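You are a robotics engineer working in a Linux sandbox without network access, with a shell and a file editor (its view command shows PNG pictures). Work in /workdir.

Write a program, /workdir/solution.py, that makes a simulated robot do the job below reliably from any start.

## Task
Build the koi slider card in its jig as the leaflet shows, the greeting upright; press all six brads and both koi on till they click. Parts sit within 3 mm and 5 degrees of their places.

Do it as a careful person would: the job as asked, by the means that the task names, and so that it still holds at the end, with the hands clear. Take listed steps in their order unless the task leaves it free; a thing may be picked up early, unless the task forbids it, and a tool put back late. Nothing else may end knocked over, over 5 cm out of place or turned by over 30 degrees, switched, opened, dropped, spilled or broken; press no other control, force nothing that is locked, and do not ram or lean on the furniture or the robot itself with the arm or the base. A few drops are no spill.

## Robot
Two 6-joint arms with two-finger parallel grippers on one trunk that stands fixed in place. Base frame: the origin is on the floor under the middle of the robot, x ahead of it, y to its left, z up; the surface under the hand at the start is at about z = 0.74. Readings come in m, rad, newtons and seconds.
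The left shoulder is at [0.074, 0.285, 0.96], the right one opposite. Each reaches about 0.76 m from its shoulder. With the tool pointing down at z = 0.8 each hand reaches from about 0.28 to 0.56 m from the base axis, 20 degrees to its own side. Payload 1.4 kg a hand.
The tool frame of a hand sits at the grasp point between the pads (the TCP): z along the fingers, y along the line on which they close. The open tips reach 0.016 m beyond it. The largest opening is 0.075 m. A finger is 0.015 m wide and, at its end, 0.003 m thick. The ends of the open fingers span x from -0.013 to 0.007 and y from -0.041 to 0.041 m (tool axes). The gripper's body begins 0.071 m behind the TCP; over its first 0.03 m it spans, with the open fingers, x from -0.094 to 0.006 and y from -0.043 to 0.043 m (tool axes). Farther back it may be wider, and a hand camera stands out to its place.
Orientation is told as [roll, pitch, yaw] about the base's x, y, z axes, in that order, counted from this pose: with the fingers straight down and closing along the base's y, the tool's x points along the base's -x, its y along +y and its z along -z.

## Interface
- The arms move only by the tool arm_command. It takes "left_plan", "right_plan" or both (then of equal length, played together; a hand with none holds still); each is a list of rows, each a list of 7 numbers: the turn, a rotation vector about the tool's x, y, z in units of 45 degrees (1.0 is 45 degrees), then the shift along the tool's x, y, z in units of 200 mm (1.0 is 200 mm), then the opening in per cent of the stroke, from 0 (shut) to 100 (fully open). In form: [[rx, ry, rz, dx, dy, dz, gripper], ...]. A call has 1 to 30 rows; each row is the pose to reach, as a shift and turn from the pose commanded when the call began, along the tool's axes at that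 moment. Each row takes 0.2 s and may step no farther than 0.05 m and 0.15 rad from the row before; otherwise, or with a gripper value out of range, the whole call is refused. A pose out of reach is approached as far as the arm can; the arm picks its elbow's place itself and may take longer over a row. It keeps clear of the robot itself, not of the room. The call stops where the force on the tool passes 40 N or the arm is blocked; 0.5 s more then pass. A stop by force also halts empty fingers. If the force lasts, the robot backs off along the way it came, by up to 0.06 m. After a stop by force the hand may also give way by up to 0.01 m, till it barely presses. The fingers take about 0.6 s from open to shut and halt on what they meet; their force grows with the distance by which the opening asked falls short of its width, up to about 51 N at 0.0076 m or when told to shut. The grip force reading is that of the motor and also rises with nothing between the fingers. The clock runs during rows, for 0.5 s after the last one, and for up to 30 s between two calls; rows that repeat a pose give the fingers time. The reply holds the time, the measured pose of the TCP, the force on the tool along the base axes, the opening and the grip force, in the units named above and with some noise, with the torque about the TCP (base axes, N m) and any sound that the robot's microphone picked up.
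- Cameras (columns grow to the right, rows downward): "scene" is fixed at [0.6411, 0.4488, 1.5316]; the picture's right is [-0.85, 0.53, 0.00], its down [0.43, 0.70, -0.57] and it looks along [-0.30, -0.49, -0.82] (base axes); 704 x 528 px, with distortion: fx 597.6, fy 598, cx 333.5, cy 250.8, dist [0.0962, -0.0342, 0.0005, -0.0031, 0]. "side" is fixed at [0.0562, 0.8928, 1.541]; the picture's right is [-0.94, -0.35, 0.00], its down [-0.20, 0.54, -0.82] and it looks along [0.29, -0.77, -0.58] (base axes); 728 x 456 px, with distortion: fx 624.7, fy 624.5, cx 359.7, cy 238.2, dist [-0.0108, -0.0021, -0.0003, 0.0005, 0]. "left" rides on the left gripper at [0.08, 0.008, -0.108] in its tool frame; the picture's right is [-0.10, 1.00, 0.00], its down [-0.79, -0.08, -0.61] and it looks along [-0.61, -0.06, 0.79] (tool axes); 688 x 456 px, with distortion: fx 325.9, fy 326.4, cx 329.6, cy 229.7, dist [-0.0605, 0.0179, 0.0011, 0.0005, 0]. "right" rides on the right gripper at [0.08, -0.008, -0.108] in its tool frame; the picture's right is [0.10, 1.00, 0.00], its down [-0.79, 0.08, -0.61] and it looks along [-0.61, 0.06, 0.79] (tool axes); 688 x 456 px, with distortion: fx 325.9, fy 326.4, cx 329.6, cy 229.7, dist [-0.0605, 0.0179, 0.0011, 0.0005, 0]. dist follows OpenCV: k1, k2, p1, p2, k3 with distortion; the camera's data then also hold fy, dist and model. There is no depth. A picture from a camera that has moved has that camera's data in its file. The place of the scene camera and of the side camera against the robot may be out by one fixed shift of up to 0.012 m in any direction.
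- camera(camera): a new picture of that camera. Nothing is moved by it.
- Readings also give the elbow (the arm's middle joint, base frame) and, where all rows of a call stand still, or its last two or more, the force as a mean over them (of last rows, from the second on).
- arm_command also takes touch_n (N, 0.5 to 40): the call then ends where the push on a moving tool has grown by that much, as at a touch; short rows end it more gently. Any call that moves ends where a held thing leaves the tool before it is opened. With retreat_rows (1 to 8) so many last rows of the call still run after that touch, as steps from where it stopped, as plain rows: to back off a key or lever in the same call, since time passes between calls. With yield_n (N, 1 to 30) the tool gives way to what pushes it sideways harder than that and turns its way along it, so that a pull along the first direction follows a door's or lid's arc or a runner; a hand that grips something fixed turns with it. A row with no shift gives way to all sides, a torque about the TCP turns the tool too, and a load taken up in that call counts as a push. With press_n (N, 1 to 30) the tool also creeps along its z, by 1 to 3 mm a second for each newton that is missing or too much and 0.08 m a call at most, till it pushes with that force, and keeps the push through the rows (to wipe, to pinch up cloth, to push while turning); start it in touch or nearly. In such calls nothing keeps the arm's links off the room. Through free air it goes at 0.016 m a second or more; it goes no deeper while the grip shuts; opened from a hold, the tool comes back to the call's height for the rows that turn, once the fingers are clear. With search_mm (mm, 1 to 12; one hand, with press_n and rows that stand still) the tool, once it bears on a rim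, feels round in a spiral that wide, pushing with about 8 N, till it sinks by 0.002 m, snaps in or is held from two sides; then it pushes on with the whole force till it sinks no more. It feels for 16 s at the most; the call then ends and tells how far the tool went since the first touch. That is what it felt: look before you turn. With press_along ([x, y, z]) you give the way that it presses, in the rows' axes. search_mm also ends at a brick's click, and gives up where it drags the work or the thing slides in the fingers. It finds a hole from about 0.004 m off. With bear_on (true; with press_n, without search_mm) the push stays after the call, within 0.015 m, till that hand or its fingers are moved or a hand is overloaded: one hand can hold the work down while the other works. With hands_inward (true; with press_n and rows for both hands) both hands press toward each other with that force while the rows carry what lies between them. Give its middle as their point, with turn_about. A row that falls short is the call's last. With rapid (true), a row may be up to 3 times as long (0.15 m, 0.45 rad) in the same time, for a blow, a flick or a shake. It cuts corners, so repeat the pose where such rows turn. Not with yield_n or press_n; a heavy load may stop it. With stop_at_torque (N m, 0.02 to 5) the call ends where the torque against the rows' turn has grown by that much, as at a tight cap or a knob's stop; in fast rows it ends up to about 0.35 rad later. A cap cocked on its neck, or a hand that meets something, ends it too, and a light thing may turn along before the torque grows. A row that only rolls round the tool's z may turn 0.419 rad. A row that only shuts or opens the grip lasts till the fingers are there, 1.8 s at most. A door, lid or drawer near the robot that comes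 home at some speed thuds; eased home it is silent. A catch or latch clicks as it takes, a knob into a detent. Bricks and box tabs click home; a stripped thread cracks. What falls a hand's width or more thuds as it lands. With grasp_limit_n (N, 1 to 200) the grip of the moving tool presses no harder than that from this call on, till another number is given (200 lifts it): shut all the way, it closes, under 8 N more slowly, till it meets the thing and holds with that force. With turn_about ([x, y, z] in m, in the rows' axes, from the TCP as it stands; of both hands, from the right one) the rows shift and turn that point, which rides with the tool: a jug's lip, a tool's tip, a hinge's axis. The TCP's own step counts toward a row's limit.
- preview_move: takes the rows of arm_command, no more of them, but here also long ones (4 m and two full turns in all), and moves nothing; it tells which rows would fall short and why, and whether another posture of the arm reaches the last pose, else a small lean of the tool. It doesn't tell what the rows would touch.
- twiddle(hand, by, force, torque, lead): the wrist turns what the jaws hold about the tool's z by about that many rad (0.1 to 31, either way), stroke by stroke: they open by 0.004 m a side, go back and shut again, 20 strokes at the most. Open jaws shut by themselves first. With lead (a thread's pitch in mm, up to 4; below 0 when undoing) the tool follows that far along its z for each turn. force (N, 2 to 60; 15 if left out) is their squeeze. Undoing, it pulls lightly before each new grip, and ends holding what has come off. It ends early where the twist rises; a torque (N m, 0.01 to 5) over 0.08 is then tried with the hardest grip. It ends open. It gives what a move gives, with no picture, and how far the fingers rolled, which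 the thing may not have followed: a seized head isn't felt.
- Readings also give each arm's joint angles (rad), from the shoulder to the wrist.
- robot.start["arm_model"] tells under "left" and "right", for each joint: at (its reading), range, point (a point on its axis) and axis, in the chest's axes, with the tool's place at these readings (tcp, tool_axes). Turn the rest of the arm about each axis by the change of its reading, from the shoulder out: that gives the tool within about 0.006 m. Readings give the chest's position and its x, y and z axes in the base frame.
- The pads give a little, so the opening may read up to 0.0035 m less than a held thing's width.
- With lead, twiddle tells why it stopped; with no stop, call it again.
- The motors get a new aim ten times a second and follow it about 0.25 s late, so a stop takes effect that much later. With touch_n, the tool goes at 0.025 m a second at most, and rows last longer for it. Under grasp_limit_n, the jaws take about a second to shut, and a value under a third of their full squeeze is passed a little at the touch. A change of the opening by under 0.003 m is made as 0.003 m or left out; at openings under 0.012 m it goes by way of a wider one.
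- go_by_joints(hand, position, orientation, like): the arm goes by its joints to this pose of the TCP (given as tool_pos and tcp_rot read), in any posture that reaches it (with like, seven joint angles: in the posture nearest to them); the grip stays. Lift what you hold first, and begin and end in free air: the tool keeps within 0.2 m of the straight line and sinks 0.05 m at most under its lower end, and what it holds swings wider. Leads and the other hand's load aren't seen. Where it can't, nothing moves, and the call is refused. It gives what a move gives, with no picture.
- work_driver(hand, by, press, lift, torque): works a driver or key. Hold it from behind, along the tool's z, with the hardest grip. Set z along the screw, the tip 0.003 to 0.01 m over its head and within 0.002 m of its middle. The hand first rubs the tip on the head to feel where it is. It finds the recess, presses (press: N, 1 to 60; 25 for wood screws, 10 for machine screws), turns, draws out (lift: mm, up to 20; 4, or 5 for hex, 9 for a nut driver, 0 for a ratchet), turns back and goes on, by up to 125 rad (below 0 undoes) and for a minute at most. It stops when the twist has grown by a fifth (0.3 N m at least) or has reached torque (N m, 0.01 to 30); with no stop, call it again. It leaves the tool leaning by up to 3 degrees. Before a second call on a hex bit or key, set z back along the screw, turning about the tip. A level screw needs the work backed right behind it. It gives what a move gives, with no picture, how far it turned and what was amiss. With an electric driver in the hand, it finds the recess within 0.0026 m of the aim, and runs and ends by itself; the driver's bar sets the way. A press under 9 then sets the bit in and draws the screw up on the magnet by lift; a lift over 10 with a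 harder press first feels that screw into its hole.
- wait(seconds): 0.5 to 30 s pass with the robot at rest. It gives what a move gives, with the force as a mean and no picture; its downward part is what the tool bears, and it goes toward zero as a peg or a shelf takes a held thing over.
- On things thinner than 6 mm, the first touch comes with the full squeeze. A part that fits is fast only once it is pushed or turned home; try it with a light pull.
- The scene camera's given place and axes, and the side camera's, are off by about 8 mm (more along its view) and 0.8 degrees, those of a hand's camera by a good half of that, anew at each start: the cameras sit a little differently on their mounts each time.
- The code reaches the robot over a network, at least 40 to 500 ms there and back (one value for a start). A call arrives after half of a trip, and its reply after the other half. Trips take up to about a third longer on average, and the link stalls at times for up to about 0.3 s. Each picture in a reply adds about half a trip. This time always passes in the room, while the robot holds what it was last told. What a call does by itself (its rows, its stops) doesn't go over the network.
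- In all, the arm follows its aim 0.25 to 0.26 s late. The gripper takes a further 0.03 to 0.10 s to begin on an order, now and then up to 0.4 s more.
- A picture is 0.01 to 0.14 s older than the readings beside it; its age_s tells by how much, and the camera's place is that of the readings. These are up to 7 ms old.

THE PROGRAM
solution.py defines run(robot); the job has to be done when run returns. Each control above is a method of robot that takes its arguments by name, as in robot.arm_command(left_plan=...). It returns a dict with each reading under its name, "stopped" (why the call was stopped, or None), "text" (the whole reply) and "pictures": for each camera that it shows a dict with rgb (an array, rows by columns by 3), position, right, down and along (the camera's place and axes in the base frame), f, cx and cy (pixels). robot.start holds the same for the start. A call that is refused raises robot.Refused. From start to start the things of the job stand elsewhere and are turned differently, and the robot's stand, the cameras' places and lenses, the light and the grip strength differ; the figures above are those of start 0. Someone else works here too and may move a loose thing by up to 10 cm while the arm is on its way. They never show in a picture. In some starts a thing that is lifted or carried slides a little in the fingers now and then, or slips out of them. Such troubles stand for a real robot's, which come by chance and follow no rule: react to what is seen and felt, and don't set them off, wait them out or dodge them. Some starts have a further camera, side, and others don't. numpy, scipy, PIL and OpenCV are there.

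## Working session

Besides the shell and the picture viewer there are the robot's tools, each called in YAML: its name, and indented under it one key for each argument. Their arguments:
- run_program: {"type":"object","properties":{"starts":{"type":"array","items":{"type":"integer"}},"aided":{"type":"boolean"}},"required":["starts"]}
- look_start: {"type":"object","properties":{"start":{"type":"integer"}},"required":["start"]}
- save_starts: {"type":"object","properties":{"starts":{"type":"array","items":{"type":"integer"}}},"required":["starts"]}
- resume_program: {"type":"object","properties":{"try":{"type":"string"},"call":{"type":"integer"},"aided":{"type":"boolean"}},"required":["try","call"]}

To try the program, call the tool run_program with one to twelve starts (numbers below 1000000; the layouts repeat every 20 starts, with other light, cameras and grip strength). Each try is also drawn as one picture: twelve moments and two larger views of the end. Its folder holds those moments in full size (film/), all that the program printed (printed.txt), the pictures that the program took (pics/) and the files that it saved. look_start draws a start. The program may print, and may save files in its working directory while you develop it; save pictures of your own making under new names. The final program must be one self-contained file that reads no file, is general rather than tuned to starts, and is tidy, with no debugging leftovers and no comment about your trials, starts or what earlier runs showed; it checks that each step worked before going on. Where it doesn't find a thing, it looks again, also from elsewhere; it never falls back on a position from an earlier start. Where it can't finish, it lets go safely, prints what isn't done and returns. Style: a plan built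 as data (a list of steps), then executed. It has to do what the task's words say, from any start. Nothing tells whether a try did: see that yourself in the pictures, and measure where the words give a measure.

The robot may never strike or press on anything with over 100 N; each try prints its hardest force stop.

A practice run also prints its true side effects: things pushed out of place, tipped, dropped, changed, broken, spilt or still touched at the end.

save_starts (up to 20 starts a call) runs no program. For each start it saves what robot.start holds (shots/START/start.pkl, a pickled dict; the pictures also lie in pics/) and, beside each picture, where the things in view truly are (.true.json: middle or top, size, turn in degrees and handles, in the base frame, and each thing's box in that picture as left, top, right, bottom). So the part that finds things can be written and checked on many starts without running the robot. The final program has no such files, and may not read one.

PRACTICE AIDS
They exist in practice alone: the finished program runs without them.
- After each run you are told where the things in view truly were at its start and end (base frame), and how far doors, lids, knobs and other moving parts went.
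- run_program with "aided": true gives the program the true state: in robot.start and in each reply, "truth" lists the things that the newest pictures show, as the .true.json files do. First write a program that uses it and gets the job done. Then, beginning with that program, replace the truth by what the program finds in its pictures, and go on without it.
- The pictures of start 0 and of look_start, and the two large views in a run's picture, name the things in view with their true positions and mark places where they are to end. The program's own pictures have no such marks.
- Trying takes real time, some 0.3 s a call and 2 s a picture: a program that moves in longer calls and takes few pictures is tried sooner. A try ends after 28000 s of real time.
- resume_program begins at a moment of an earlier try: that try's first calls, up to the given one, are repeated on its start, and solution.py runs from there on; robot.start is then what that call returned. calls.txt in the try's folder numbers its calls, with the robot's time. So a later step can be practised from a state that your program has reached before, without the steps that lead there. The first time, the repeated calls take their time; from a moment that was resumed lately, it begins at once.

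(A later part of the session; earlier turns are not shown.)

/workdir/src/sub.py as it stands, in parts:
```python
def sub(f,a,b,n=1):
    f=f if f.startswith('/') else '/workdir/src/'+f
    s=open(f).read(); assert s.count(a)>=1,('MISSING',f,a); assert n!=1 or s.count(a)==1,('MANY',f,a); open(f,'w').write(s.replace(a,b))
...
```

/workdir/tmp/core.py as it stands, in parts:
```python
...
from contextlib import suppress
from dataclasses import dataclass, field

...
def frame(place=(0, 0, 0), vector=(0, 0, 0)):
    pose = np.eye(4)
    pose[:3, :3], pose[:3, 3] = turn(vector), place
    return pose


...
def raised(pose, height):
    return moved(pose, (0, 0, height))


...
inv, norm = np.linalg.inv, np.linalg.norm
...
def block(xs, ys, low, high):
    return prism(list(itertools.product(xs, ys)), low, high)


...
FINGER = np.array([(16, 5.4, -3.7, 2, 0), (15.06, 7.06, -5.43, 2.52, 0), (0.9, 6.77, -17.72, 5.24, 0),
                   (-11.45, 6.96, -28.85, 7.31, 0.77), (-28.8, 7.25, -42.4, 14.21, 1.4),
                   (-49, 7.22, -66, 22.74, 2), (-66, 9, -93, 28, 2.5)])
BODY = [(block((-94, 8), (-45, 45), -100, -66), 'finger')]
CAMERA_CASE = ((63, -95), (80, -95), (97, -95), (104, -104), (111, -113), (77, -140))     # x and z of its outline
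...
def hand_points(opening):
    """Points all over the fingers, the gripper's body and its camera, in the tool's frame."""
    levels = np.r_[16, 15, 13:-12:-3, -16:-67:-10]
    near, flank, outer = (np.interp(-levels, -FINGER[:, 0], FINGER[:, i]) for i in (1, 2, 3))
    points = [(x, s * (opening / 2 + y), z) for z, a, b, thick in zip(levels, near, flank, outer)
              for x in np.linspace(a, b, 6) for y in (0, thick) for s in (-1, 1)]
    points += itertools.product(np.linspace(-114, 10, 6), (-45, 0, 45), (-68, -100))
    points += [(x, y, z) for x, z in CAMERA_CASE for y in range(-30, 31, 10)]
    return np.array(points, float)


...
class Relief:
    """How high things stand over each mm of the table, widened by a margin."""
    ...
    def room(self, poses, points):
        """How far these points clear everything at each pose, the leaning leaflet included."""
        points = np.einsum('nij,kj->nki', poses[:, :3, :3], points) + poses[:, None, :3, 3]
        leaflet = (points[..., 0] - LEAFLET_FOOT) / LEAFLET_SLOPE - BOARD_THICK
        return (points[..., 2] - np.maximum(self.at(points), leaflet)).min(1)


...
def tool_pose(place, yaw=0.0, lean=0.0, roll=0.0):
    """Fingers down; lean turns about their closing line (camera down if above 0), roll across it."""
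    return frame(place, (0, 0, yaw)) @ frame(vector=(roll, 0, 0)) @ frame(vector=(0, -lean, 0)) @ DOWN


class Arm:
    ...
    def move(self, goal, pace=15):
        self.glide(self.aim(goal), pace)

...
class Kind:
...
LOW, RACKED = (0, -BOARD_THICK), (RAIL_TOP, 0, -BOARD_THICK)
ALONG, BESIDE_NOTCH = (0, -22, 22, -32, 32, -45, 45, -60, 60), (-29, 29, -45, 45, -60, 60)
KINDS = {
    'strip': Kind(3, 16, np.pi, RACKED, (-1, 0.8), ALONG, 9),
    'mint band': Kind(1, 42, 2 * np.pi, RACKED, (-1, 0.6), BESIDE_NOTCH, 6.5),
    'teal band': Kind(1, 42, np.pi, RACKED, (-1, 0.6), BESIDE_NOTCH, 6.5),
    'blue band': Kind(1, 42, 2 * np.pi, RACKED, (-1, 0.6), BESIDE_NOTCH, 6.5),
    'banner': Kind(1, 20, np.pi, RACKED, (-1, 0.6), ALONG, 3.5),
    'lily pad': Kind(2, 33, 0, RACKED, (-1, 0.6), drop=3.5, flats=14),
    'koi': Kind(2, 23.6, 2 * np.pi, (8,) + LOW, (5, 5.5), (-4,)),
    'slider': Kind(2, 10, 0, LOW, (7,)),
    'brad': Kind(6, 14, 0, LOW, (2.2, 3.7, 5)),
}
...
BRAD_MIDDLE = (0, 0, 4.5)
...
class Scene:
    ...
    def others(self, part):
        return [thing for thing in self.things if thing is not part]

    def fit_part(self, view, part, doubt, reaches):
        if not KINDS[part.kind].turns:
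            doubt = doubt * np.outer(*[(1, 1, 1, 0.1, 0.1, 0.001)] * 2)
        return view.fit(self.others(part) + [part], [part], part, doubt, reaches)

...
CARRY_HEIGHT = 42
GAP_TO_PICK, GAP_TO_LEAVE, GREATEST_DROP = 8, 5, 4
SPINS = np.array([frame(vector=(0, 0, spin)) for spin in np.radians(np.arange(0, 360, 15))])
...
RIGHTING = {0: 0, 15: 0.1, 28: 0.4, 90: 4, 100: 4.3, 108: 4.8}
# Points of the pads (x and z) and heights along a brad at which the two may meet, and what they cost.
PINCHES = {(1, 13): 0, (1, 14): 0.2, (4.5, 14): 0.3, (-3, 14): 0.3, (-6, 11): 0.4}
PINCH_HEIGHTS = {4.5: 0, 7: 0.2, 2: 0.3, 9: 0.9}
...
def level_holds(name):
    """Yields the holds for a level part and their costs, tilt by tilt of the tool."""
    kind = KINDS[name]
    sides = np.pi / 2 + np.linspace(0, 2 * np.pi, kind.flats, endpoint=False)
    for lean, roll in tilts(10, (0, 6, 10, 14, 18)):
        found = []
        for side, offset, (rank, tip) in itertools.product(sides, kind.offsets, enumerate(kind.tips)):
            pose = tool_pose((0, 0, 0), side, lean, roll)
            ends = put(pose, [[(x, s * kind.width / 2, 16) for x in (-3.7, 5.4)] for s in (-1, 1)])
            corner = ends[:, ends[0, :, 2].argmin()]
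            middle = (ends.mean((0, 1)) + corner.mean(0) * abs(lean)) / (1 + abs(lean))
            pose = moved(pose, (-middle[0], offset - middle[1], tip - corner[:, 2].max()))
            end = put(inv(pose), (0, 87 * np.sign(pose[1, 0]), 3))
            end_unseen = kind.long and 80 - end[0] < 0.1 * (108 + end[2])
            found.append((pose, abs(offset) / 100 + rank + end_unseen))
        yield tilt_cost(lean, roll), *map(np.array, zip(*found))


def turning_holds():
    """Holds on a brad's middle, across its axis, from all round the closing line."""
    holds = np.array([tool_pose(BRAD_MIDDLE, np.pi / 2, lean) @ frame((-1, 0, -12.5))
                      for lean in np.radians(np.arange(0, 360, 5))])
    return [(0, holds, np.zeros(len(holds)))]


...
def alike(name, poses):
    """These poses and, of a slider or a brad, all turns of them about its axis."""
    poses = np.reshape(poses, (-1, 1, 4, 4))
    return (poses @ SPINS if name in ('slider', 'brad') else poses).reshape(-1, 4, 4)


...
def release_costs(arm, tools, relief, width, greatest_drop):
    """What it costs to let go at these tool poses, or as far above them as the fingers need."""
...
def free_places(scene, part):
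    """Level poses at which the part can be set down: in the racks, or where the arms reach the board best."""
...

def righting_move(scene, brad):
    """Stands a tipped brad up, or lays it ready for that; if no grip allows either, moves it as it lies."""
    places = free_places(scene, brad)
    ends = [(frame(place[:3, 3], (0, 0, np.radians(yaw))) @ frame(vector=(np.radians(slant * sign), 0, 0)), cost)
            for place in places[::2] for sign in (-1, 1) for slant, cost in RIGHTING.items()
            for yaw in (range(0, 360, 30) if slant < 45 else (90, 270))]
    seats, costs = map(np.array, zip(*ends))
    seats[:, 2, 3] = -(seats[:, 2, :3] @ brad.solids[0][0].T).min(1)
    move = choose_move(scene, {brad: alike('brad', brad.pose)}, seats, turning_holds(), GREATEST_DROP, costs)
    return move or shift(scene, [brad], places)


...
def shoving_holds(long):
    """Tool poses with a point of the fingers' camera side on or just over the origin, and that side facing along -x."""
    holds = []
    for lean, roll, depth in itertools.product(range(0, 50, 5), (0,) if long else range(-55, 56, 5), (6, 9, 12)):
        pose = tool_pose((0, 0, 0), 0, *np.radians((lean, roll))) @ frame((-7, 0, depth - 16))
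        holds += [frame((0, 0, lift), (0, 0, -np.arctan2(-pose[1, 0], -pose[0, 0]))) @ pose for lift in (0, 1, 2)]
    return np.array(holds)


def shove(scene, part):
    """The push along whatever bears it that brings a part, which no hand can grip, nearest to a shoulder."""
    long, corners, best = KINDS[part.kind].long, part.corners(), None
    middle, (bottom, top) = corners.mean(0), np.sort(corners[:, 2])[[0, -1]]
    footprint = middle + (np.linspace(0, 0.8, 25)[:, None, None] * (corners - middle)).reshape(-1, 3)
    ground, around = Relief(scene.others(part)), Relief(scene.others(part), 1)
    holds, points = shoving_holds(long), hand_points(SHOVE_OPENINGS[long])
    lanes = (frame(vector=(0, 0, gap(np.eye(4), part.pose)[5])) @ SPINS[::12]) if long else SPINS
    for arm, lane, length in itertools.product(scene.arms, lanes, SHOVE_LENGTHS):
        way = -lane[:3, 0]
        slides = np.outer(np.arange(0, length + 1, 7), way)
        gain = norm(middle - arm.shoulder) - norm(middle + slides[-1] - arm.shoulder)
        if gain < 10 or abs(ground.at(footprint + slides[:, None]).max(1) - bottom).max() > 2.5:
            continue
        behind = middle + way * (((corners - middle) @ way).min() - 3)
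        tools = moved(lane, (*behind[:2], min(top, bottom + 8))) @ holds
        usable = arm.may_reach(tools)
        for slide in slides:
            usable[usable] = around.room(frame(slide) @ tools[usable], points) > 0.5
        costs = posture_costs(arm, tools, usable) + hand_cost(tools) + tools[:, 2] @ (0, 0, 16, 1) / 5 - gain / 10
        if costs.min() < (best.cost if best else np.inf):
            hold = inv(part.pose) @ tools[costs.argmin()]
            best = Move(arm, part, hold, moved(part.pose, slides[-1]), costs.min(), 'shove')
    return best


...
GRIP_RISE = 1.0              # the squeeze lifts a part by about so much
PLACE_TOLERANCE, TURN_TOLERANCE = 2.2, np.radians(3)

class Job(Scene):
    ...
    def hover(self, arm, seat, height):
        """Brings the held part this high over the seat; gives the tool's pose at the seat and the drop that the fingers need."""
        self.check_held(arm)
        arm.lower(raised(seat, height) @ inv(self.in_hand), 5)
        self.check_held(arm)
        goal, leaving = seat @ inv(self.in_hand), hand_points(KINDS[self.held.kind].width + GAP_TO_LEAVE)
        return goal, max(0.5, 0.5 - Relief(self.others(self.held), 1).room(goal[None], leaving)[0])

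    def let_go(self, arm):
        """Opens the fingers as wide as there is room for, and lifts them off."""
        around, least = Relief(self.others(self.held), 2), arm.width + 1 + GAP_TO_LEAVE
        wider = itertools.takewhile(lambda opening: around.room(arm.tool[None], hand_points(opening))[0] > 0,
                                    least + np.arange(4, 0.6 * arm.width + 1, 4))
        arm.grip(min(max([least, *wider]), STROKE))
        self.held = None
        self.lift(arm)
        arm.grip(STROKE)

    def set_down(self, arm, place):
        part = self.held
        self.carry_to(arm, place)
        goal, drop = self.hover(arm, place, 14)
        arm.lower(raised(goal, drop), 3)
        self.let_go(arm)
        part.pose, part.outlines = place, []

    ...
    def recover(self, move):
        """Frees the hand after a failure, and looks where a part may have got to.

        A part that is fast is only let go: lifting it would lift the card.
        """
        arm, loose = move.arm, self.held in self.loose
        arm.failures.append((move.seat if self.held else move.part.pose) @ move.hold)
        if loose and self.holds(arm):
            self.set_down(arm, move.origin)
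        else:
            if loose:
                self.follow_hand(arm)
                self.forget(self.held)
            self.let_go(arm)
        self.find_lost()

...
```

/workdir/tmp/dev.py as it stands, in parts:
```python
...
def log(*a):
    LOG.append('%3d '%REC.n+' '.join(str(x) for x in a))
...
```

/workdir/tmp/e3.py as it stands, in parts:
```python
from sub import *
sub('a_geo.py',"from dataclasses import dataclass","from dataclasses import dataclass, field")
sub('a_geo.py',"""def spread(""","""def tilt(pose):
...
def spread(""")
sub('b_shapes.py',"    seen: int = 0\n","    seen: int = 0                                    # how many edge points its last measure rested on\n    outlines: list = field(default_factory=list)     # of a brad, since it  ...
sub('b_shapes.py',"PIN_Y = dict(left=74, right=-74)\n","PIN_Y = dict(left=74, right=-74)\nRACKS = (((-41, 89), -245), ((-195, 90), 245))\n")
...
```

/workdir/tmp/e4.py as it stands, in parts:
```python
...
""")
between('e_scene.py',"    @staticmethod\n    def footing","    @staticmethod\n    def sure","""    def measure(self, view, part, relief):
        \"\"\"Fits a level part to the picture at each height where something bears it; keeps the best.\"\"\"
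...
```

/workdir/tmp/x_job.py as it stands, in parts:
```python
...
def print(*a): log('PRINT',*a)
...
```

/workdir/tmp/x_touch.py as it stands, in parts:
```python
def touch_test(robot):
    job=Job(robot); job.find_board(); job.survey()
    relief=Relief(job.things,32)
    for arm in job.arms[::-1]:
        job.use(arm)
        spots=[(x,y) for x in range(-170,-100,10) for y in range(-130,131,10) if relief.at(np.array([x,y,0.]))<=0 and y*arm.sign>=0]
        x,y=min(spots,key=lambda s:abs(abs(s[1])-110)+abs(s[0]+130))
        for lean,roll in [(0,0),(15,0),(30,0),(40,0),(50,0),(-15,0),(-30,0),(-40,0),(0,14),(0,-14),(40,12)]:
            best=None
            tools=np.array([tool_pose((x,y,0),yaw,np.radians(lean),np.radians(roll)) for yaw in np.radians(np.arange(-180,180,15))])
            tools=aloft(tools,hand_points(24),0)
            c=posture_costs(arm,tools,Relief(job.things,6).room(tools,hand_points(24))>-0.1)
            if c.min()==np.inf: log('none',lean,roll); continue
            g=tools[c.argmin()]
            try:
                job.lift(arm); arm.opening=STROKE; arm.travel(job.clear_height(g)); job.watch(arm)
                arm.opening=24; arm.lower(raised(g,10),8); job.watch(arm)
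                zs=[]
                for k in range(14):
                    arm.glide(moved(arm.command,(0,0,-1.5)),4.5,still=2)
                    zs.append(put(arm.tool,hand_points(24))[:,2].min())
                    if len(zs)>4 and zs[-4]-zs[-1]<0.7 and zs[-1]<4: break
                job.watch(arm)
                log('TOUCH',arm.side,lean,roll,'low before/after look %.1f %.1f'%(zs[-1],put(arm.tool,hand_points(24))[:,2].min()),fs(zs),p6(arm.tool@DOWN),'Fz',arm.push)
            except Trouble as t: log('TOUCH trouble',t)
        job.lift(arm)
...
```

run_program:
  starts: [0,5]
  aided: true

```text
start 0: the program ran to its end; ended at 643 s after 470 calls; force stops 0; side effects: none; picture: runs/044_start0/film.png
truly, at the start (base frame, m): black spacer strip middle [0.559, -0.3, 0.761], turned -90.0 degrees; black spacer strip middle [0.511, -0.3, 0.761], turned -90.0 degrees; black spacer strip middle [0.463, -0.3, 0.761], turned -90.0 degrees; mint green inked band middle [0.472, 0.19, 0.76], turned -90.0 degrees; teal inked band middle [0.397, 0.19, 0.76], turned -90.0 degrees; blue inked band middle [0.547, 0.19, 0.76], turned -90.0 degrees; greeting banner middle [0.327, 0.19, 0.76], turned -90.0 degrees; lily pad middle [0.327, -0.245, 0.76], turned -90.0 degrees; white slider middle [0.383, -0.036, 0.755], turned -130.0 degrees; lily pad middle [0.327, -0.345, 0.76], turned -90.0 degrees; white slider middle [0.382, 0.015, 0.755], turned 57.0 degrees; orange koi middle [0.397, -0.242, 0.761], turned -90.0 degrees; orange koi middle [0.397, -0.342, 0.761], turned -90.0 degrees; gold brad middle [0.39, -0.174, 0.754], turned -125.0 degrees; gold brad middle [0.598, 0.039, 0.745], turned -145.0 degrees; gold brad middle [0.313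, -0.137, 0.754], turned -117.0 degrees
truly, at the end (base frame, m): black spacer strip middle [0.559, -0.3, 0.761], turned -90.0 degrees; black spacer strip middle [0.511, -0.3, 0.761], turned -90.0 degrees; black spacer strip middle [0.463, -0.3, 0.761], turned -90.0 degrees; mint green inked band middle [0.472, 0.19, 0.76], turned -90.0 degrees; teal inked band middle [0.397, 0.19, 0.76], turned -90.0 degrees; blue inked band middle [0.547, 0.19, 0.76], turned -90.0 degrees; greeting banner middle [0.327, 0.19, 0.76], turned -90.0 degrees; lily pad middle [0.327, -0.245, 0.76], turned -90.0 degrees; white slider middle [0.383, -0.036, 0.755], turned -130.0 degrees; lily pad middle [0.327, -0.345, 0.76], turned -90.0 degrees; white slider middle [0.382, 0.015, 0.755], turned 57.0 degrees; orange koi middle [0.397, -0.243, 0.761], turned -90.0 degrees; orange koi middle [0.397, -0.343, 0.761], turned -90.0 degrees; gold brad middle [0.39, -0.174, 0.754], turned -125.0 degrees; gold brad middle [0.598, 0.039, 0.745], turned -145.0 degrees; gold brad middle [0.313, -0.137, 0.754], turned -117.0 degrees

start 5: the program ran to its end; ended at 621 s after 470 calls; force stops 0; side effects: none; picture: runs/044_start5/film.png
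truly, at the start (base frame, m): black spacer strip middle [0.559, -0.25, 0.761], turned -90.0 degrees; black spacer strip middle [0.511, -0.25, 0.761], turned -90.0 degrees; black spacer strip middle [0.463, -0.25, 0.761], turned -90.0 degrees; mint green inked band middle [0.472, 0.24, 0.76], turned -90.0 degrees; teal inked band middle [0.397, 0.24, 0.76], turned -90.0 degrees; blue inked band middle [0.547, 0.24, 0.76], turned -90.0 degrees; greeting banner middle [0.327, 0.24, 0.76], turned -90.0 degrees; lily pad middle [0.327, -0.195, 0.76], turned -90.0 degrees; white slider middle [0.434, 0.119, 0.755], turned 15.0 degrees; lily pad middle [0.327, -0.295, 0.76], turned -90.0 degrees; white slider middle [0.387, -0.009, 0.755], turned 152.0 degrees; orange koi middle [0.397, -0.192, 0.761], turned -90.0 degrees; orange koi middle [0.397, -0.292, 0.761], turned -90.0 degrees; gold brad middle [0.351, 0.081, 0.754], turned 116.0 degrees; gold brad middle [0.521, 0.12, 0.754], turned 100.0 degrees; gold brad middle [0.386, -0.107, 0.754], turned 65.0 degrees
truly, at the end (base frame, m): black spacer strip middle [0.559, -0.25, 0.761], turned -90.0 degrees; black spacer strip middle [0.511, -0.25, 0.761], turned -90.0 degrees; black spacer strip middle [0.463, -0.25, 0.761], turned -90.0 degrees; mint green inked band middle [0.472, 0.24, 0.76], turned -90.0 degrees; teal inked band middle [0.397, 0.24, 0.76], turned -90.0 degrees; blue inked band middle [0.547, 0.24, 0.76], turned -90.0 degrees; greeting banner middle [0.327, 0.24, 0.76], turned -90.0 degrees; lily pad middle [0.327, -0.195, 0.76], turned -90.0 degrees; white slider middle [0.434, 0.119, 0.755], turned 15.0 degrees; lily pad middle [0.327, -0.295, 0.76], turned -90.0 degrees; white slider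 middle [0.387, -0.009, 0.755], turned 152.0 degrees; orange koi middle [0.397, -0.193, 0.761], turned -90.0 degrees; orange koi middle [0.397, -0.293, 0.761], turned -90.0 degrees; gold brad middle [0.351, 0.081, 0.754], turned 116.0 degrees; gold brad middle [0.521, 0.12, 0.754], turned 100.0 degrees; gold brad middle [0.386, -0.107, 0.754], turned 65.0 degrees
```

```bash
cd /workdir; grep -h "TOUCH\|none" runs/044_start*/log.txt | sed 's/low before\/after look//; s/\[\([^]]* \)\?\([^ ]* [^ ]* [^ ]* [^ ]* [^ ]*\)\] \[/[..\2] [/' | cut -c5-150
```

```text
TOUCH right 0 0  0.1 0.3 [..2.4 0.5 0.3 0.2 0.1] [-140 -109.9 16.3 0.2 0.1 29.8] Fz 3.3
TOUCH right 15 0  0.7 0.9 [..2.4 1.1 0.8 0.7 0.7] [-138.7 -110.3 17.8 0.2 -15.3 29.9] Fz 4.4
TOUCH right 30 0  1.2 1.4 [..3.3 1.6 1.3 1.2 1.2] [-137.6 -109.1 17.9 0.1 -30.7 29.6] Fz 5.0
TOUCH right 40 0  1.2 1.2 [..3.1 1.3 1.4 1.4 1.2] [-137.2 -109.1 17.1 -0.1 -41.4 30] Fz 4.5
TOUCH right 50 0  -5.1 -5.0 [..0 -1.5 -2.1 -3.9 -5.1] [-129.2 -104.5 15.8 1 -52.9 13.9] Fz 2.9
TOUCH right -15 0  1.8 1.5 [..3.8 2.3 1.8 1.8 1.8] [-140.7 -110.1 17.9 0.3 15 30.1] Fz 2.6
TOUCH right -30 0  2.0 2.2 [..2.8 2 2 2 2] [-139.7 -109.8 17.9 -0.1 30.2 90] Fz 3.1
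TOUCH right -40 0  -1.3 -1.3 [..-0.2 -0.8 -1 -1 -1.3] [-140.2 -109.5 20.8 0.4 40.3 134.9] Fz 4.5
TOUCH right 0 14  0.2 0.5 [..1.2 0.4 0.3 0.3 0.2] [-138.6 -110.4 19.4 14.1 0 14.9] Fz 4.5
TOUCH right 0 -14  0.6 0.5 [..1.7 0.8 0.7 0.7 0.6] [-139.1 -109.2 19.4 -14 0.1 30] Fz 4.4
TOUCH right 40 12  1.2 1.3 [..2.9 1.7 1.3 1.1 1.2] [-137.5 -110.3 19.9 15.7 -39.7 19.5] Fz 3.6
TOUCH left 0 0  0.7 0.8 [..1.6 1.2 1.1 0.8 0.7] [-130.1 109.4 16.9 0.2 0 -45.1] Fz 4.2
TOUCH left 15 0  1.1 1.2 [..2.8 1.4 1.3 1.2 1.1] [-129.5 109.5 18.1 0 -15 -44.9] Fz 3.8
TOUCH left 30 0  1.8 1.8 [..2.8 2.2 2.1 2 1.8] [-128.2 109.4 18.3 0.2 -30.4 -45.2] Fz 3.3
TOUCH left 40 0  1.7 1.7 [..3.1 2 1.8 1.7 1.7] [-126.7 107.8 17.7 0.1 -40.7 -44.8] Fz 2.5
TOUCH left 50 0  -6.0 -6.1 [..-1.5 -2.3 -3.8 -5.2 -6] [-119.4 102.1 15.8 0.3 -53.4 -45.4] Fz 3.0
TOUCH left -15 0  1.8 1.9 [..5.1 2.5 2.1 2 1.8] [-131.4 110.4 18.3 0.1 15.2 -45.2] Fz 2.4
TOUCH left -30 0  2.4 2.5 [..3.8 2.7 2.6 2.5 2.4] [-130.4 109.8 18.3 -0.5 30.4 -105.3] Fz 1.9
TOUCH left -40 0  -0.3 -0.2 [..1 0 -0.1 -0.2 -0.3] [-130.5 109.7 21.5 -0.3 40.2 -120.3] Fz 2.1
TOUCH left 0 14  0.5 0.8 [..2.4 1.1 0.9 0.3 0.5] [-129.1 110.5 19.8 14.1 -0.4 -45.3] Fz 3.1
TOUCH left 0 -14  0.8 1.0 [..2.5 1.2 1.1 0.9 0.8] [-129.7 109.9 19.9 -14.1 0 -29.9] Fz 2.6
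TOUCH left 40 12  1.6 1.8 [..3.8 1.8 1.6 1.8 1.6] [-127.9 107.8 20.4 15.7 -39.9 -55.2] Fz 3.3
TOUCH right 0 0  0.2 0.4 [..1.6 0.4 0.3 0.3 0.2] [-139.7 -109.3 16.4 -0.1 0 30.1] Fz 3.2
TOUCH right 15 0  0.8 1.1 [..2.3 1 0.9 0.9 0.8] [-140 -109.5 18 -0.2 -15.1 30.2] Fz 5.8
TOUCH right 30 0  1.0 1.1 [..3 1.6 1.4 1.1 1] [-138.9 -108.5 17.7 0.2 -30.3 29.9] Fz 4.2
TOUCH right 40 0  1.2 1.2 [..2.5 1.2 1.2 1.6 1.2] [-136.8 -107.9 17.2 0 -40.7 30] Fz 4.4
TOUCH right 50 0  -7.1 -7.2 [..-1.3 -3 -4.8 -5.7 -7.1] [-129.8 -103.8 15.2 0.5 -53.6 29.7] Fz 2.8
TOUCH right -15 0  1.9 1.8 [..2.8 2 2 1.9 1.9] [-140.3 -110.1 18.3 0.1 15 30.3] Fz 2.5
TOUCH right -30 0  2.6 2.7 [..4.3 2.8 2.7 2.6 2.6] [-140 -109 18.4 0.1 30.2 90.1] Fz 3.6
TOUCH right -40 0  -1.4 -1.2 [..-0.1 -1.2 -1.3 -1.3 -1.4] [-140.4 -108.7 20.1 0.1 40.1 105.1] Fz 2.4
TOUCH right 0 14  1.1 1.0 [..3.6 1.7 1.2 1.2 1.1] [-139.3 -110.3 19.9 13.9 0.1 29.9] Fz 3.0
TOUCH right 0 -14  0.5 0.6 [..1.7 0.7 0.6 0.5 0.5] [-141.1 -109.6 19.5 -13.9 0.1 45.2] Fz 4.5
TOUCH right 40 12  1.3 1.2 [..3.4 1.2 1.2 1.2 1.3] [-137.5 -110.1 19.9 15.8 -39.8 34.8] Fz 3.8
TOUCH left 0 0  1.3 1.2 [..2.3 1.5 1.4 1.4 1.3] [-110.4 120.1 17.3 0 -0.1 -30] Fz 3.9
TOUCH left 15 0  1.5 1.4 [..3.9 1.8 1.6 1.5 1.5] [-109.2 119.3 18.3 0 -15.2 -30] Fz 4.0
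TOUCH left 30 0  1.7 1.8 [..3.2 2 1.9 1.7 1.7] [-108.6 119.3 18.4 0.1 -30.3 -29.8] Fz 5.0
TOUCH left 40 0  1.6 1.6 [..2.7 1.6 1.6 1.4 1.6] [-106.9 118.6 17.6 0.1 -40.7 -30.2] Fz 2.7
TOUCH left 50 0  -4.6 -4.6 [..-1 -1.9 -3.1 -3.5 -4.6] [-100.5 114.2 15.9 0 -53 -30.1] Fz 1.8
TOUCH left -15 0  1.9 1.9 [..3.2 2.1 2 2 1.9] [-111.3 120.8 18.3 0 15.3 14.9] Fz 3.0
TOUCH left -30 0  2.6 2.6 [..3.6 3.2 2.9 2.7 2.6] [-110.4 119.7 18.3 -0.1 30.5 -119.7] Fz 2.7
TOUCH left -40 0  -0.1 -0.1 [..1.4 0.1 0 0 -0.1] [-109.6 118.9 21.4 -0.1 40.1 -120] Fz 2.9
TOUCH left 0 14  1.6 1.1 [..2.7 1.9 1.8 1.7 1.6] [-109.3 120.4 20.1 14.3 0 -29.8] Fz 3.5
TOUCH left 0 -14  1.0 1.1 [..3 1.3 1.2 1.1 1] [-109.3 120.1 20 -13.7 -0.1 -30] Fz 2.8
TOUCH left 40 12  1.7 1.7 [..3.6 2.3 1.8 1.8 1.7] [-107.8 118.5 20.3 15.4 -39.6 -39.8] Fz 2.4
```

```bash
cd /workdir; cat > tmp/q3.py <<'E'
import glob,re,sys
kind,steps=sys.argv[1],eval(sys.argv[2])
for d in sorted(sum((glob.glob(f'/workdir/runs/{r}_start*') for r in sys.argv[3:]),[])):
    L=open(d+'/log.txt').read().split('\n'); step=None; out=[]
    for l in L:
        m=re.match(r'\s*(\d+) ##### step (\d+)',l)
        if m: step=int(m[2])
        if step not in steps: continue
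        if re.match(r'\s*\d+ === ',l):
            r=re.search(r'release \[(.*?)\]',l); out.append('| (%s)'%','.join('%.0f'%float(x) for x in r[1].split()[3:5]) if r else '|'); gr=0
        m=re.search(r'lower left (\S+) calls (\d+) .* lag (\S+)',l)
        if m and gr and float(m[3])>6 and float(m[1])>0.7: out.append(m[1])
        if re.search(r'grip 0 ',l): gr+=1
        m=re.search(r' press (\d+) F',l)
        if m: out.append('p'+m[1])
        if 'snap' in l or 'click' in l and '>>' in l: out.append('S')
        if 'PRINT' in l: out.append('!')
    print(d[-12:],' '.join(out)[:230])
E
python3 tmp/q3.py koi '(17,18)' 037 039 041 043; cat tmp/plantest.py
```

```text
037_start121 
037_start122 | (0,0) 4.9 1.3 p10 p14 S p17 | (0,0) 1.6 p10 p14 p17 p20 p23 p26 p29 ! | (0,20) 3.1 2.7 p10 p14 p17 p20 p23 p26 p29 ! | (0,-20) 1.1 p10 S p14
037_start124 | (-8,-40) 1.1 p10 p14 S | (0,-30) 1.5 p10 p14 S p17
037_start125 | (-6,-20) 1.3 p10 p14 S p17 | (0,-10) p10 p14 S p17
037_start127 
037_start129 | (6,-10) 1.4 p10 p14 S p17 | (0,-40) 1.0 p10 p14 p17 p20 S p23
037_start130 
037_start131 | (0,30) 1.1 p10 p14 p17 S p20 | (0,0) 4.2 0.8 p10 p14 p17 S p20
037_start132 | (0,-30) 1.1 p10 p14 p17 S p20 | (0,-20) 1.3 p10 p14 p17 S p20
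037_start134 | (0,0) p10 p14 S p17 | (0,0) 1.3 p10 S p14
037_start137 | (0,-10) 1.4 p10 p14 p17 S p20 | (0,-30) ! | (0,-30) 1.3 p10 p14 p17 S p20
037_start138 | (0,0) 0.9 p10 p14 p17 S p20 | (0,0) 1.1 p10 p14 S p17
039_start140 | (0,0) p10 p14 p17 S p20 | (0,0) 1.3 p10 p14 S p17
039_start141 | (0,-20) p10 p14 p17 S p20 | (0,-30) p10 p14 S p17
039_start144 | (-8,-40) 1.4 p10 p14 S | (0,-30) p10 p14 p17 S p20
039_start147 | (-6,-20) p10 p14 S p17 | (0,-20) 3.6 3.9 3.5 p10 p14 S p17
039_start148 | (0,30) p10 p14 p17 S | (0,10) p10 p14 p17 S p20
039_start150 | (6,-20) p10 p14 p17 S p20 | (0,-40) ! | (0,-40) ! | (0,-40) ! | (0,-40) ! | (0,0) 4.6 | (0,-10) ! | (0,-10) 3.9 p10 S p14
039_start153 | (0,-10) p10 p14 S p17 | (0,-30) p10 p14 p17 S p20
039_start155 | (0,0) 0.8 p10 p14 p17 S p20 | (0,0) p10 p14 p17 S p20
039_start156 | (0,-40) 0.9 p10 p14 p17 S p20 | (0,-40) p10 p14 S p17
039_start159 | (0,-20) p10 p14 S p17 | (0,-40) 0.8 p10 p14 p17 S p20
041_start163 
041_start166 
041_start183 | (14,29) ! | (14,29) 5.1 1.4 p10 p14 ! | (14,29) 1.9 p10 p14 S ! 9.1 | (-16,-39) ! | (-16,-39) ! | (-16,-39) ! | (-16,-39) ! | (14,29) ! | (-16,-39) ! | (-16,-39) ! | (14,29) ! | (14,29) ! | (12,10) ! | (-16,-39) ! ! ! ! !
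041_start186 
043_start203 
043_start206 | (13,-39) 3.2 3.2 3.1 3.0 3.5 3.3 3.2 p16 p21 p26 ! | (9,-50) 3.6 3.0 3.0 2.2 p16 p21 p26 ! | (13,-39) ! | (9,-50) 3.8 4.2 p16 S p21 ! | (-7,-30) | (0,30) 1.9 p16 S p21
043_start223 
043_start226 | (13,-39) 1.4 p16 p21 p26 ! | (12,-30) 3.4 3.5 2.8 3.4 3.3 3.3 4.5 3.7 3.8 3.4 ! | (12,-30) 1.7 p16 p21 ! | (9,-50) S p16 | (0,-30) | (0,30) 1.9 p16 S p21
import sys,pickle,json,glob,time,os
from core import *
import core
OFFS={0:(0,0),1:(0,150),2:(-100,0),3:(100,0),4:(50,50),5:(0,50),6:(100,150),7:(0,50),8:(50,50),9:(50,200),10:(50,150),11:(50,0),12:(0,100),13:(0,200),14:(-50,0),15:(-50,0),16:(50,100),17:(0,200),18:(-50,0),19:(0,150)}
def truth(k):
    T={}
    for f in glob.glob(f'../shots/{k}/pics/*.true.json'):
        for t in json.load(open(f))['things']: T[(t['name'],tuple(t['centre']))]=t
    return list(T.values())
def make(k):
    class R: pass
    r=R(); r.start=pickle.load(open(f'../shots/{k}/start.pkl','rb')); S=Job(r)
    c=np.array([487+OFFS[k][0],-55+OFFS[k][1],749.])
    for a in S.arms: a.stand=frame(-c)
    def add(n,x,y,z): S.loose.append(Thing(n,SHAPES[n],frame((x,y,z))))
    if os.path.exists(f'found_{k}.pkl'):
        S.loose=[Thing(n,SHAPES[n],p) for n,p in pickle.load(open(f'found_{k}.pkl','rb'))]; return S
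    for x in (-24,24,72): add('strip',x,-245,10)
    for n,x in (('banner',-160),('teal band',-90),('mint band',-15),('blue band',60)): add(n,x,245,10)
    for y in (-190,-290): add('koi',-90,y,8); add('lily pad',-160,y,10)
    for t in truth(k):
        for n in ('slider','brad'):
            if n in t['name']: p=np.array(t['centre'])*1000-c; add(n,p[0],p[1],0 if p[2]>2 else -9)
    return S
def ang(T):
    R=(T@DOWN)[:3,:3]; return 'l%.0f r%.0f'%(np.degrees(np.arctan2(-T[2,0],-T[2,2])),np.degrees(np.arcsin(T[2,1])))
def desc(m):
    a,b=m.part.pose@m.hold,m.seat@m.hold; q,_=m.arm.postures([a,b],0)
    return '%s%s%s c%.1f y%.0f %s%s e%.0f/%.0f'%(m.part.kind[:4],m.arm.side[0].upper(),'' if m.action=='seat' and tilt(m.seat)<0.01 else m.action+'>(%.0f,%.0f t%.0f)'%(*m.seat[:2,3],np.degrees(tilt(m.seat))),m.cost,m.hold[1,3],ang(a),'' if ang(a)==ang(b) else '/'+ang(b),*(100*q[:,2]))
if __name__=='__main__':
  for k in eval(sys.argv[1]):
    S=make(k); out=[]; t=time.time()
    for st in PLAN[:19]:
      for _ in range(7):
        parts=[p for p in S.loose if p.kind==st.kind]
        if not parts: break
        m=next_move(S,parts,frame(st.seat))
        if m is None: out.append(st.kind+' NONE '+str(parts[0].pose[:3,3].round())); p=parts[0]
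        else: out.append(desc(m)); p=m.part; S.working=m.arm
        if m is None or m.action=='seat': S.loose.remove(p); p.pose=frame(st.seat); S.built.append(p); break
        p.pose=m.seat
        if p.kind=='brad' and m.action!='shove':
            if tilt(p.pose)<0.6: p.pose=frame((*m.seat[:2,3],0))
            elif 1.4<tilt(p.pose)<2:
                z=p.pose[:3,2]; R=turn(np.array([-z[1],z[0],0])/norm(z[:2])*np.pi/2); p.pose=p.pose.copy(); p.pose[:3,:3]=R; p.pose[2,3]=7
    print(k,'%.0fs'%(time.time()-t),' | '.join(out),flush=True)
```

```bash
cd /workdir; rm -rf tmp/src_bak3; cp -r src tmp/src_bak3; mkdir -p old; cp tmp/core.py tmp/plantest.py old/; cp tmp/found_*.pkl old/; (cd old; OMP_NUM_THREADS=1 nohup python3 plantest.py 'range(20)' > plan_old.txt 2>&1 &) ; cd src; cat > ../tmp/e1.py <<'E'
from sub import *
sub('b_shapes.py','''BODY = [(block((-94, 8)''','''PAD_HALF, PAD_THICK, PAD_END = 7.5, 3, 16.5          # a square block within the rounded fingertip
BODY = [(block((-94, 8)''')
sub('b_shapes.py','''    levels = np.r_[16, 15, 13:-12:-3, -16:-67:-10]
    near, flank, outer = (np.interp(-levels, -FINGER[:, 0], FINGER[:, i]) for i in (1, 2, 3))
    points = [(x, s * (opening / 2 + y), z) for z, a, b, thick in zip(levels, near, flank, outer)
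              for x in np.linspace(a, b, 6) for y in (0, thick) for s in (-1, 1)]''','''    levels = np.r_[PAD_END, 13:-12:-3, -16:-67:-10]
    flanks, outers = (np.interp(-levels, -FINGER[:, 0], FINGER[:, i]) for i in (2, 3))
    points = [(x, s * (opening / 2 + y), z) for z, flank, outer in zip(levels, flanks, outers)
              for x in np.linspace(PAD_HALF, min(flank, -PAD_HALF), 6) for y in (0, max(outer, PAD_THICK)) for s in (-1, 1)]''')
sub('e_scene.py','''    'strip': Kind(3, 16, np.pi, RACKED, (-1, 0.8), ALONG, 9),
    'mint band': Kind(1, 42, 2 * np.pi, RACKED, (-1, 0.6), BESIDE_NOTCH, 6.5),
    'teal band': Kind(1, 42, np.pi, RACKED, (-1, 0.6), BESIDE_NOTCH, 6.5),
    'blue band': Kind(1, 42, 2 * np.pi, RACKED, (-1, 0.6), BESIDE_NOTCH, 6.5),
    'banner': Kind(1, 20, np.pi, RACKED, (-1, 0.6), ALONG, 3.5),
    'lily pad': Kind(2, 33, 0, RACKED, (-1, 0.6), drop=3.5, flats=14),
    'koi': Kind(2, 23.6, 2 * np.pi, (8,) + LOW, (5, 5.5), (-4,)),
    'slider': Kind(2, 10, 0, LOW, (7,)),
    'brad': Kind(6, 14, 0, LOW, (2.2, 3.7, 5)),''','''    'strip': Kind(3, 16, np.pi, RACKED, PLATE_TIPS, ALONG, 9),
    'mint band': Kind(1, 42, 2 * np.pi, RACKED, PLATE_TIPS, BESIDE_NOTCH, 7),
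    'teal band': Kind(1, 42, np.pi, RACKED, PLATE_TIPS, BESIDE_NOTCH, 7),
    'blue band': Kind(1, 42, 2 * np.pi, RACKED, PLATE_TIPS, BESIDE_NOTCH, 7),
    'banner': Kind(1, 20, np.pi, RACKED, PLATE_TIPS, ALONG, 4),
    'lily pad': Kind(2, 33, 0, RACKED, PLATE_TIPS, drop=4, flats=14),
    'koi': Kind(2, 23.6, 2 * np.pi, (8,) + LOW, (4, 5.5), (-4,)),
    'slider': Kind(2, 10, 0, LOW, (6.5,)),
    'brad': Kind(6, 14, 0, LOW, (1.6, 3.1, 4.4)),''')
sub('e_scene.py','''KINDS = {''','''PLATE_TIPS = (-1.5, 0.45)
KINDS = {''')
sub('e_scene.py','''    def fit_part(self, view''','''    def around(self, part, margin, headroom):
        """The relief of all but the part. A band tips off its strip at a touch, so it counts as so much higher."""
        return Relief([replace(thing, pose=raised(thing.pose, headroom * thing.kind.endswith('band')))
                       for thing in self.others(part)], margin)

    def fit_part(self, view''')
sub('a_geo.py','from dataclasses import dataclass, field','from dataclasses import dataclass, field, replace')
sub('f_plan.py','''(x, s * kind.width / 2, 16) for x in (-3.7, 5.4)]''','''(x, s * kind.width / 2, PAD_END) for x in (-PAD_HALF, PAD_HALF)]''')
sub('f_plan.py','''            found.append((pose, abs(offset) / 100 + rank + end_unseen))''','''            cocked = 4 * abs(roll) * (name == 'slider')
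            found.append((pose, abs(offset) / 100 + rank + end_unseen + cocked))''')
sub('f_plan.py','''    holds = np.array([tool_pose(BRAD_MIDDLE, np.pi / 2, lean) @ frame((-1, 0, -12.5))
                      for lean in np.radians(np.arange(0, 360, 5))])
    return [(0, holds, np.zeros(len(holds)))]''','''    for depth, cost in TURNING_DEPTHS.items():
        holds = np.array([tool_pose(BRAD_MIDDLE, np.pi / 2, lean) @ frame((0, 0, -depth))
                          for lean in np.radians(np.arange(0, 360, 5))])
        yield cost, holds, np.full(len(holds), cost)''')
sub('f_plan.py','''# Points of the pads''','''# How far along the tool's z the middle of a brad may lie while it is turned, and what that costs.
TURNING_DEPTHS = {13: 0, 15: 0.2}
# Points of the pads''')
sub('f_plan.py','''PINCHES = {(1, 13): 0, (1, 14): 0.2, (4.5, 14): 0.3, (-3, 14): 0.3, (-6, 11): 0.4}''','''PINCHES = {(0, 13): 0, (0, 14.5): 0.2, (5, 14.5): 0.3, (-5, 14.5): 0.3, (-6, 11): 0.4}''')
sub('f_plan.py','''GAP_TO_PICK, GAP_TO_LEAVE, GREATEST_DROP = 8, 5, 4''','''GAP_TO_PICK, GAP_TO_LEAVE, GREATEST_DROP = 8, 5, 5.5''')
sub('f_plan.py','''@ frame((-7, 0, depth - 16))''','''@ frame((-PAD_HALF, 0, depth - PAD_END))''')
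sub('f_plan.py','''tools[:, 2] @ (0, 0, 16, 1) / 5''','''tools[:, 2] @ (0, 0, PAD_END, 1) / 5''')
sub('f_plan.py','''def righting_move(''','''def resting_place(scene, arm, origin):
    """Where the held part can be put down as it is gripped. A small part is not balanced on its stand again."""
    part, kind = scene.held, KINDS[scene.held.kind]
    places = np.array([origin, *alike(part.kind, free_places(scene, part))])
    costs = release_costs(arm, places @ inv(scene.in_hand), Relief(scene.others(part), 1), kind.width, GREATEST_DROP)
    costs[0] += -0.5 if kind.long else 2
    return places[costs.argmin()]


def righting_move(''')
sub('g_job.py','''max(0.5, 0.5 - Relief(self.others(self.held), 1).room(goal[None], leaving)[0])''','''max(0.5, 0.5 - self.around(self.held, 1, HEADROOM).room(goal[None], leaving)[0])''')
sub('g_job.py','''around, least = Relief(self.others(self.held), 2), arm.width''','''around, least = self.around(self.held, 2, 2 * HEADROOM), arm.width''')
sub('g_job.py','''PLACE_TOLERANCE, TURN''','''HEADROOM = 1.2               # left between the fingers and a band
PLACE_TOLERANCE, TURN''')
sub('g_job.py','''            self.set_down(arm, move.origin)''','''            move.seat = resting_place(self, arm, move.origin)
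            self.set_down(arm, move.seat)''')
E
PYTHONPATH=. python3 ../tmp/e1.py && python3 build.py ../tmp/dev.py ../tmp/x_job.py; cd ../tmp; OMP_NUM_THREADS=1 timeout 560 python3 plantest.py '[3,6,0,2]'
```

```text
3 119s striR c2.8 y16 l-30 r18 e134/81 | striR c1.9 y20 l-10 r14 e102/97 | striRshove>(2,-245 t0) c-4.2 y0 l40 r0 e107/159 | striR c1.4 y20 l-10 r6 e89/107 | slidR c1.0 y-4 l40 r-0/l40 r0 e209/123 | slidR c0.4 y4 l-30 r0 e103/89 | mintLseat>(44,-0 t10) c8.5 y70 l50 r6/l50 r16 e94/77 | tealR c2.6 y-68 l40 r-6 e90/98 | blueLshove>(-9,245 t0) c-4.2 y0 l40 r-0 e92/149 | blueL c2.1 y66 l30 r6 e105/98 | lilyL c1.7 y6 l50 r0/l50 r-0 e101/123 | lilyR c1.2 y-1 l30 r0/l30 r-0 e227/87 | bannR c1.5 y-66 l30 r0/l30 r-0 e98/106 | bradL c1.2 y6 l40 r0 e215/89 | bradR c0.9 y-4 l30 r0 e186/87 | bradR c1.0 y0 l40 r0 e258/111 | bradR c0.6 y0 l30 r0 e222/127 | bradLset down>(-175,245 t0) c1.9 y2 l50 r0/l50 r-0 e90/265 | bradL c0.4 y-3 l-20 r0 e126/91 | bradRshove>(101,-109 t90) c-1.2 y8 l15 r-45 e82/112 | bradRset down>(-183,-74 t90) c3.3 y14 l45 r5 e94/246 | bradRset down>(-175,-70 t28) c1.3 y-6 l-15 r0/l47 r-0 e102/250 | bradR c0.1 y0 l-0 r0 e148/96 | koiR c2.5 y-10 l-30 r10 e137/79 | koiR c0.4 y-10 l-30 r0/l-30 r-0 e140/90
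6 101s striL c3.5 y68 l40 r18 e98/106 | striR c3.3 y-32 l50 r-14 e105/88 | striRshove>(3,-245 t0) c-3.6 y0 l45 r-0 e103/155 | striR c2.3 y-10 l50 r-6 e97/95 | slidL c0.7 y3 l30 r-0 e177/99 | slidL c0.3 y-6 l-30 r-0 e116/94 | mintLseat>(44,-0 t10) c6.9 y64 l20 r6/l20 r16 e88/87 | tealL c1.6 y-23 l-30 r-6 e141/91 | blueLshove>(-9,245 t0) c-4.3 y0 l40 r-0 e103/157 | blueL c1.4 y-29 l0 r-6 e102/103 | lilyL c0.8 y1 l30 r-0 e127/99 | lilyL c1.7 y9 l50 r0/l50 r-0 e139/92 | bannL c0.7 y-20 l-10 r-0/l-10 r0 e182/94 | bradL c0.6 y4 l30 r0 e163/99 | bradL c1.0 y2 l40 r0 e120/90 | bradL c0.3 y1 l20 r0 e179/97 | bradL c1.0 y0 l40 r0 e271/128 | bradLset down>(-175,35 t100) c5.3 y6 l-35 r0/l45 r-0 e129/240 | bradLset down>(-175,35 t28) c1.3 y0 l-15 r-0/l47 r-0 e104/251 | bradL c0.1 y0 l-0 r0 e150/105 | bradRshove>(109,-169 t0) c0.1 y16 l35 r-45 e80/99 | bradRshove>(109,-239 t0) c-0.9 y15 l30 r-40 e86/112 | bradRset down>(-175,35 t0) c2.4 y0 l45 r0 e83/166 | bradL c0.5 y2 l-20 r0/l-20 r-0 e122/92 | koiL c2.9 y4 l40 r10 e121/87 | koiRset down>(-175,35 t0) c0.8 y-8 l20 r-6 e163/96 | koiL c0.5 y2 l-30 r-0/l-30 r0 e200/94
0 67s striR c0.9 y20 l-10 r-0/l-10 r0 e166/93 | striR c0.6 y-22 l-0 r-0/l-0 r0 e138/93 | striR c0.5 y-22 l-0 r0 e96/127 | slidR c0.1 y0 l0 r0/l-0 r0 e102/95 | slidR c0.1 y0 l0 r-0/l0 r0 e131/99 | mintL c1.5 y37 l40 r0 e164/94 | tealL c1.5 y35 l30 r-0/l30 r0 e205/111 | blueL c1.0 y31 l10 r-0 e101/93 | lilyR c0.9 y-4 l30 r-0/l30 r0 e266/115 | lilyR c0.3 y-0 l10 r-0 e234/95 | bannL c0.9 y26 l20 r0/l20 r-0 e235/116 | bradL c0.4 y3 l20 r0 e132/91 | bradR c0.2 y0 l-0 r0 e141/96 | bradR c0.2 y-1 l-20 r0/l-20 r-0 e132/99 | bradR c0.1 y0 l-0 r0 e247/95 | bradRset down>(-140,-70 t0) c0.6 y0 l-5 r0 e191/173 | bradR c0.1 y0 l-0 r0 e182/99 | bradLset down>(-140,-70 t0) c1.2 y0 l35 r0 e95/168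 | bradR c0.1 y0 l-0 r0 e182/129 | koiR c0.4 y-6 l-10 r0 e190/121 | koiR c0.1 y-4 l-0 r-0/l-0 r0 e197/101
2 26s striR c0.6 y-22 l-0 r0/l-0 r-0 e220/134 | striR c0.5 y-22 l-0 r-0/l-0 r0 e196/158 | striR c0.5 y-22 l0 r-0/l-0 r0 e170/177 | slidR c0.0 y0 l-0 r-0/l0 r0 e156/124 | mintL c0.8 y31 l10 r-0/l10 r0 e211/102 | tealL c1.0 y31 l10 r-0 e243/130 | blueL c0.9 y27 l-10 r-0/l-10 r0 e158/97 | lilyR c0.4 y0 l0 r-0/l-0 r-0 e258/97 | lilyR c0.3 y0 l0 r-0/l-0 r0 e257/138 | bannRset down>(-31,-225 t0) c2.1 y-30 l40 r14 e173/184 | bannR c0.5 y-22 l-0 r-0/l-0 r0 e222/177 | bradR c0.1 y-1 l-10 r0/l-10 r-0 e237/93 | bradR c0.1 y0 l-10 r0 e244/108 | bradR c0.1 y-1 l-10 r0/l-10 r-0 e225/109 | bradR c0.1 y1 l-10 r0 e202/135 | bradR c0.3 y0 l-30 r0 e230/111 | bradRset down>(35,-140 t0) c2.5 y0 l-25 r0 e190/128 | bradR c0.0 y0 l-0 r0 e159/184 | koiR c0.1 y-4 l-0 r-0 e241/138 | koiR c0.1 y-4 l0 r0/l-0 r0 e248/160
```

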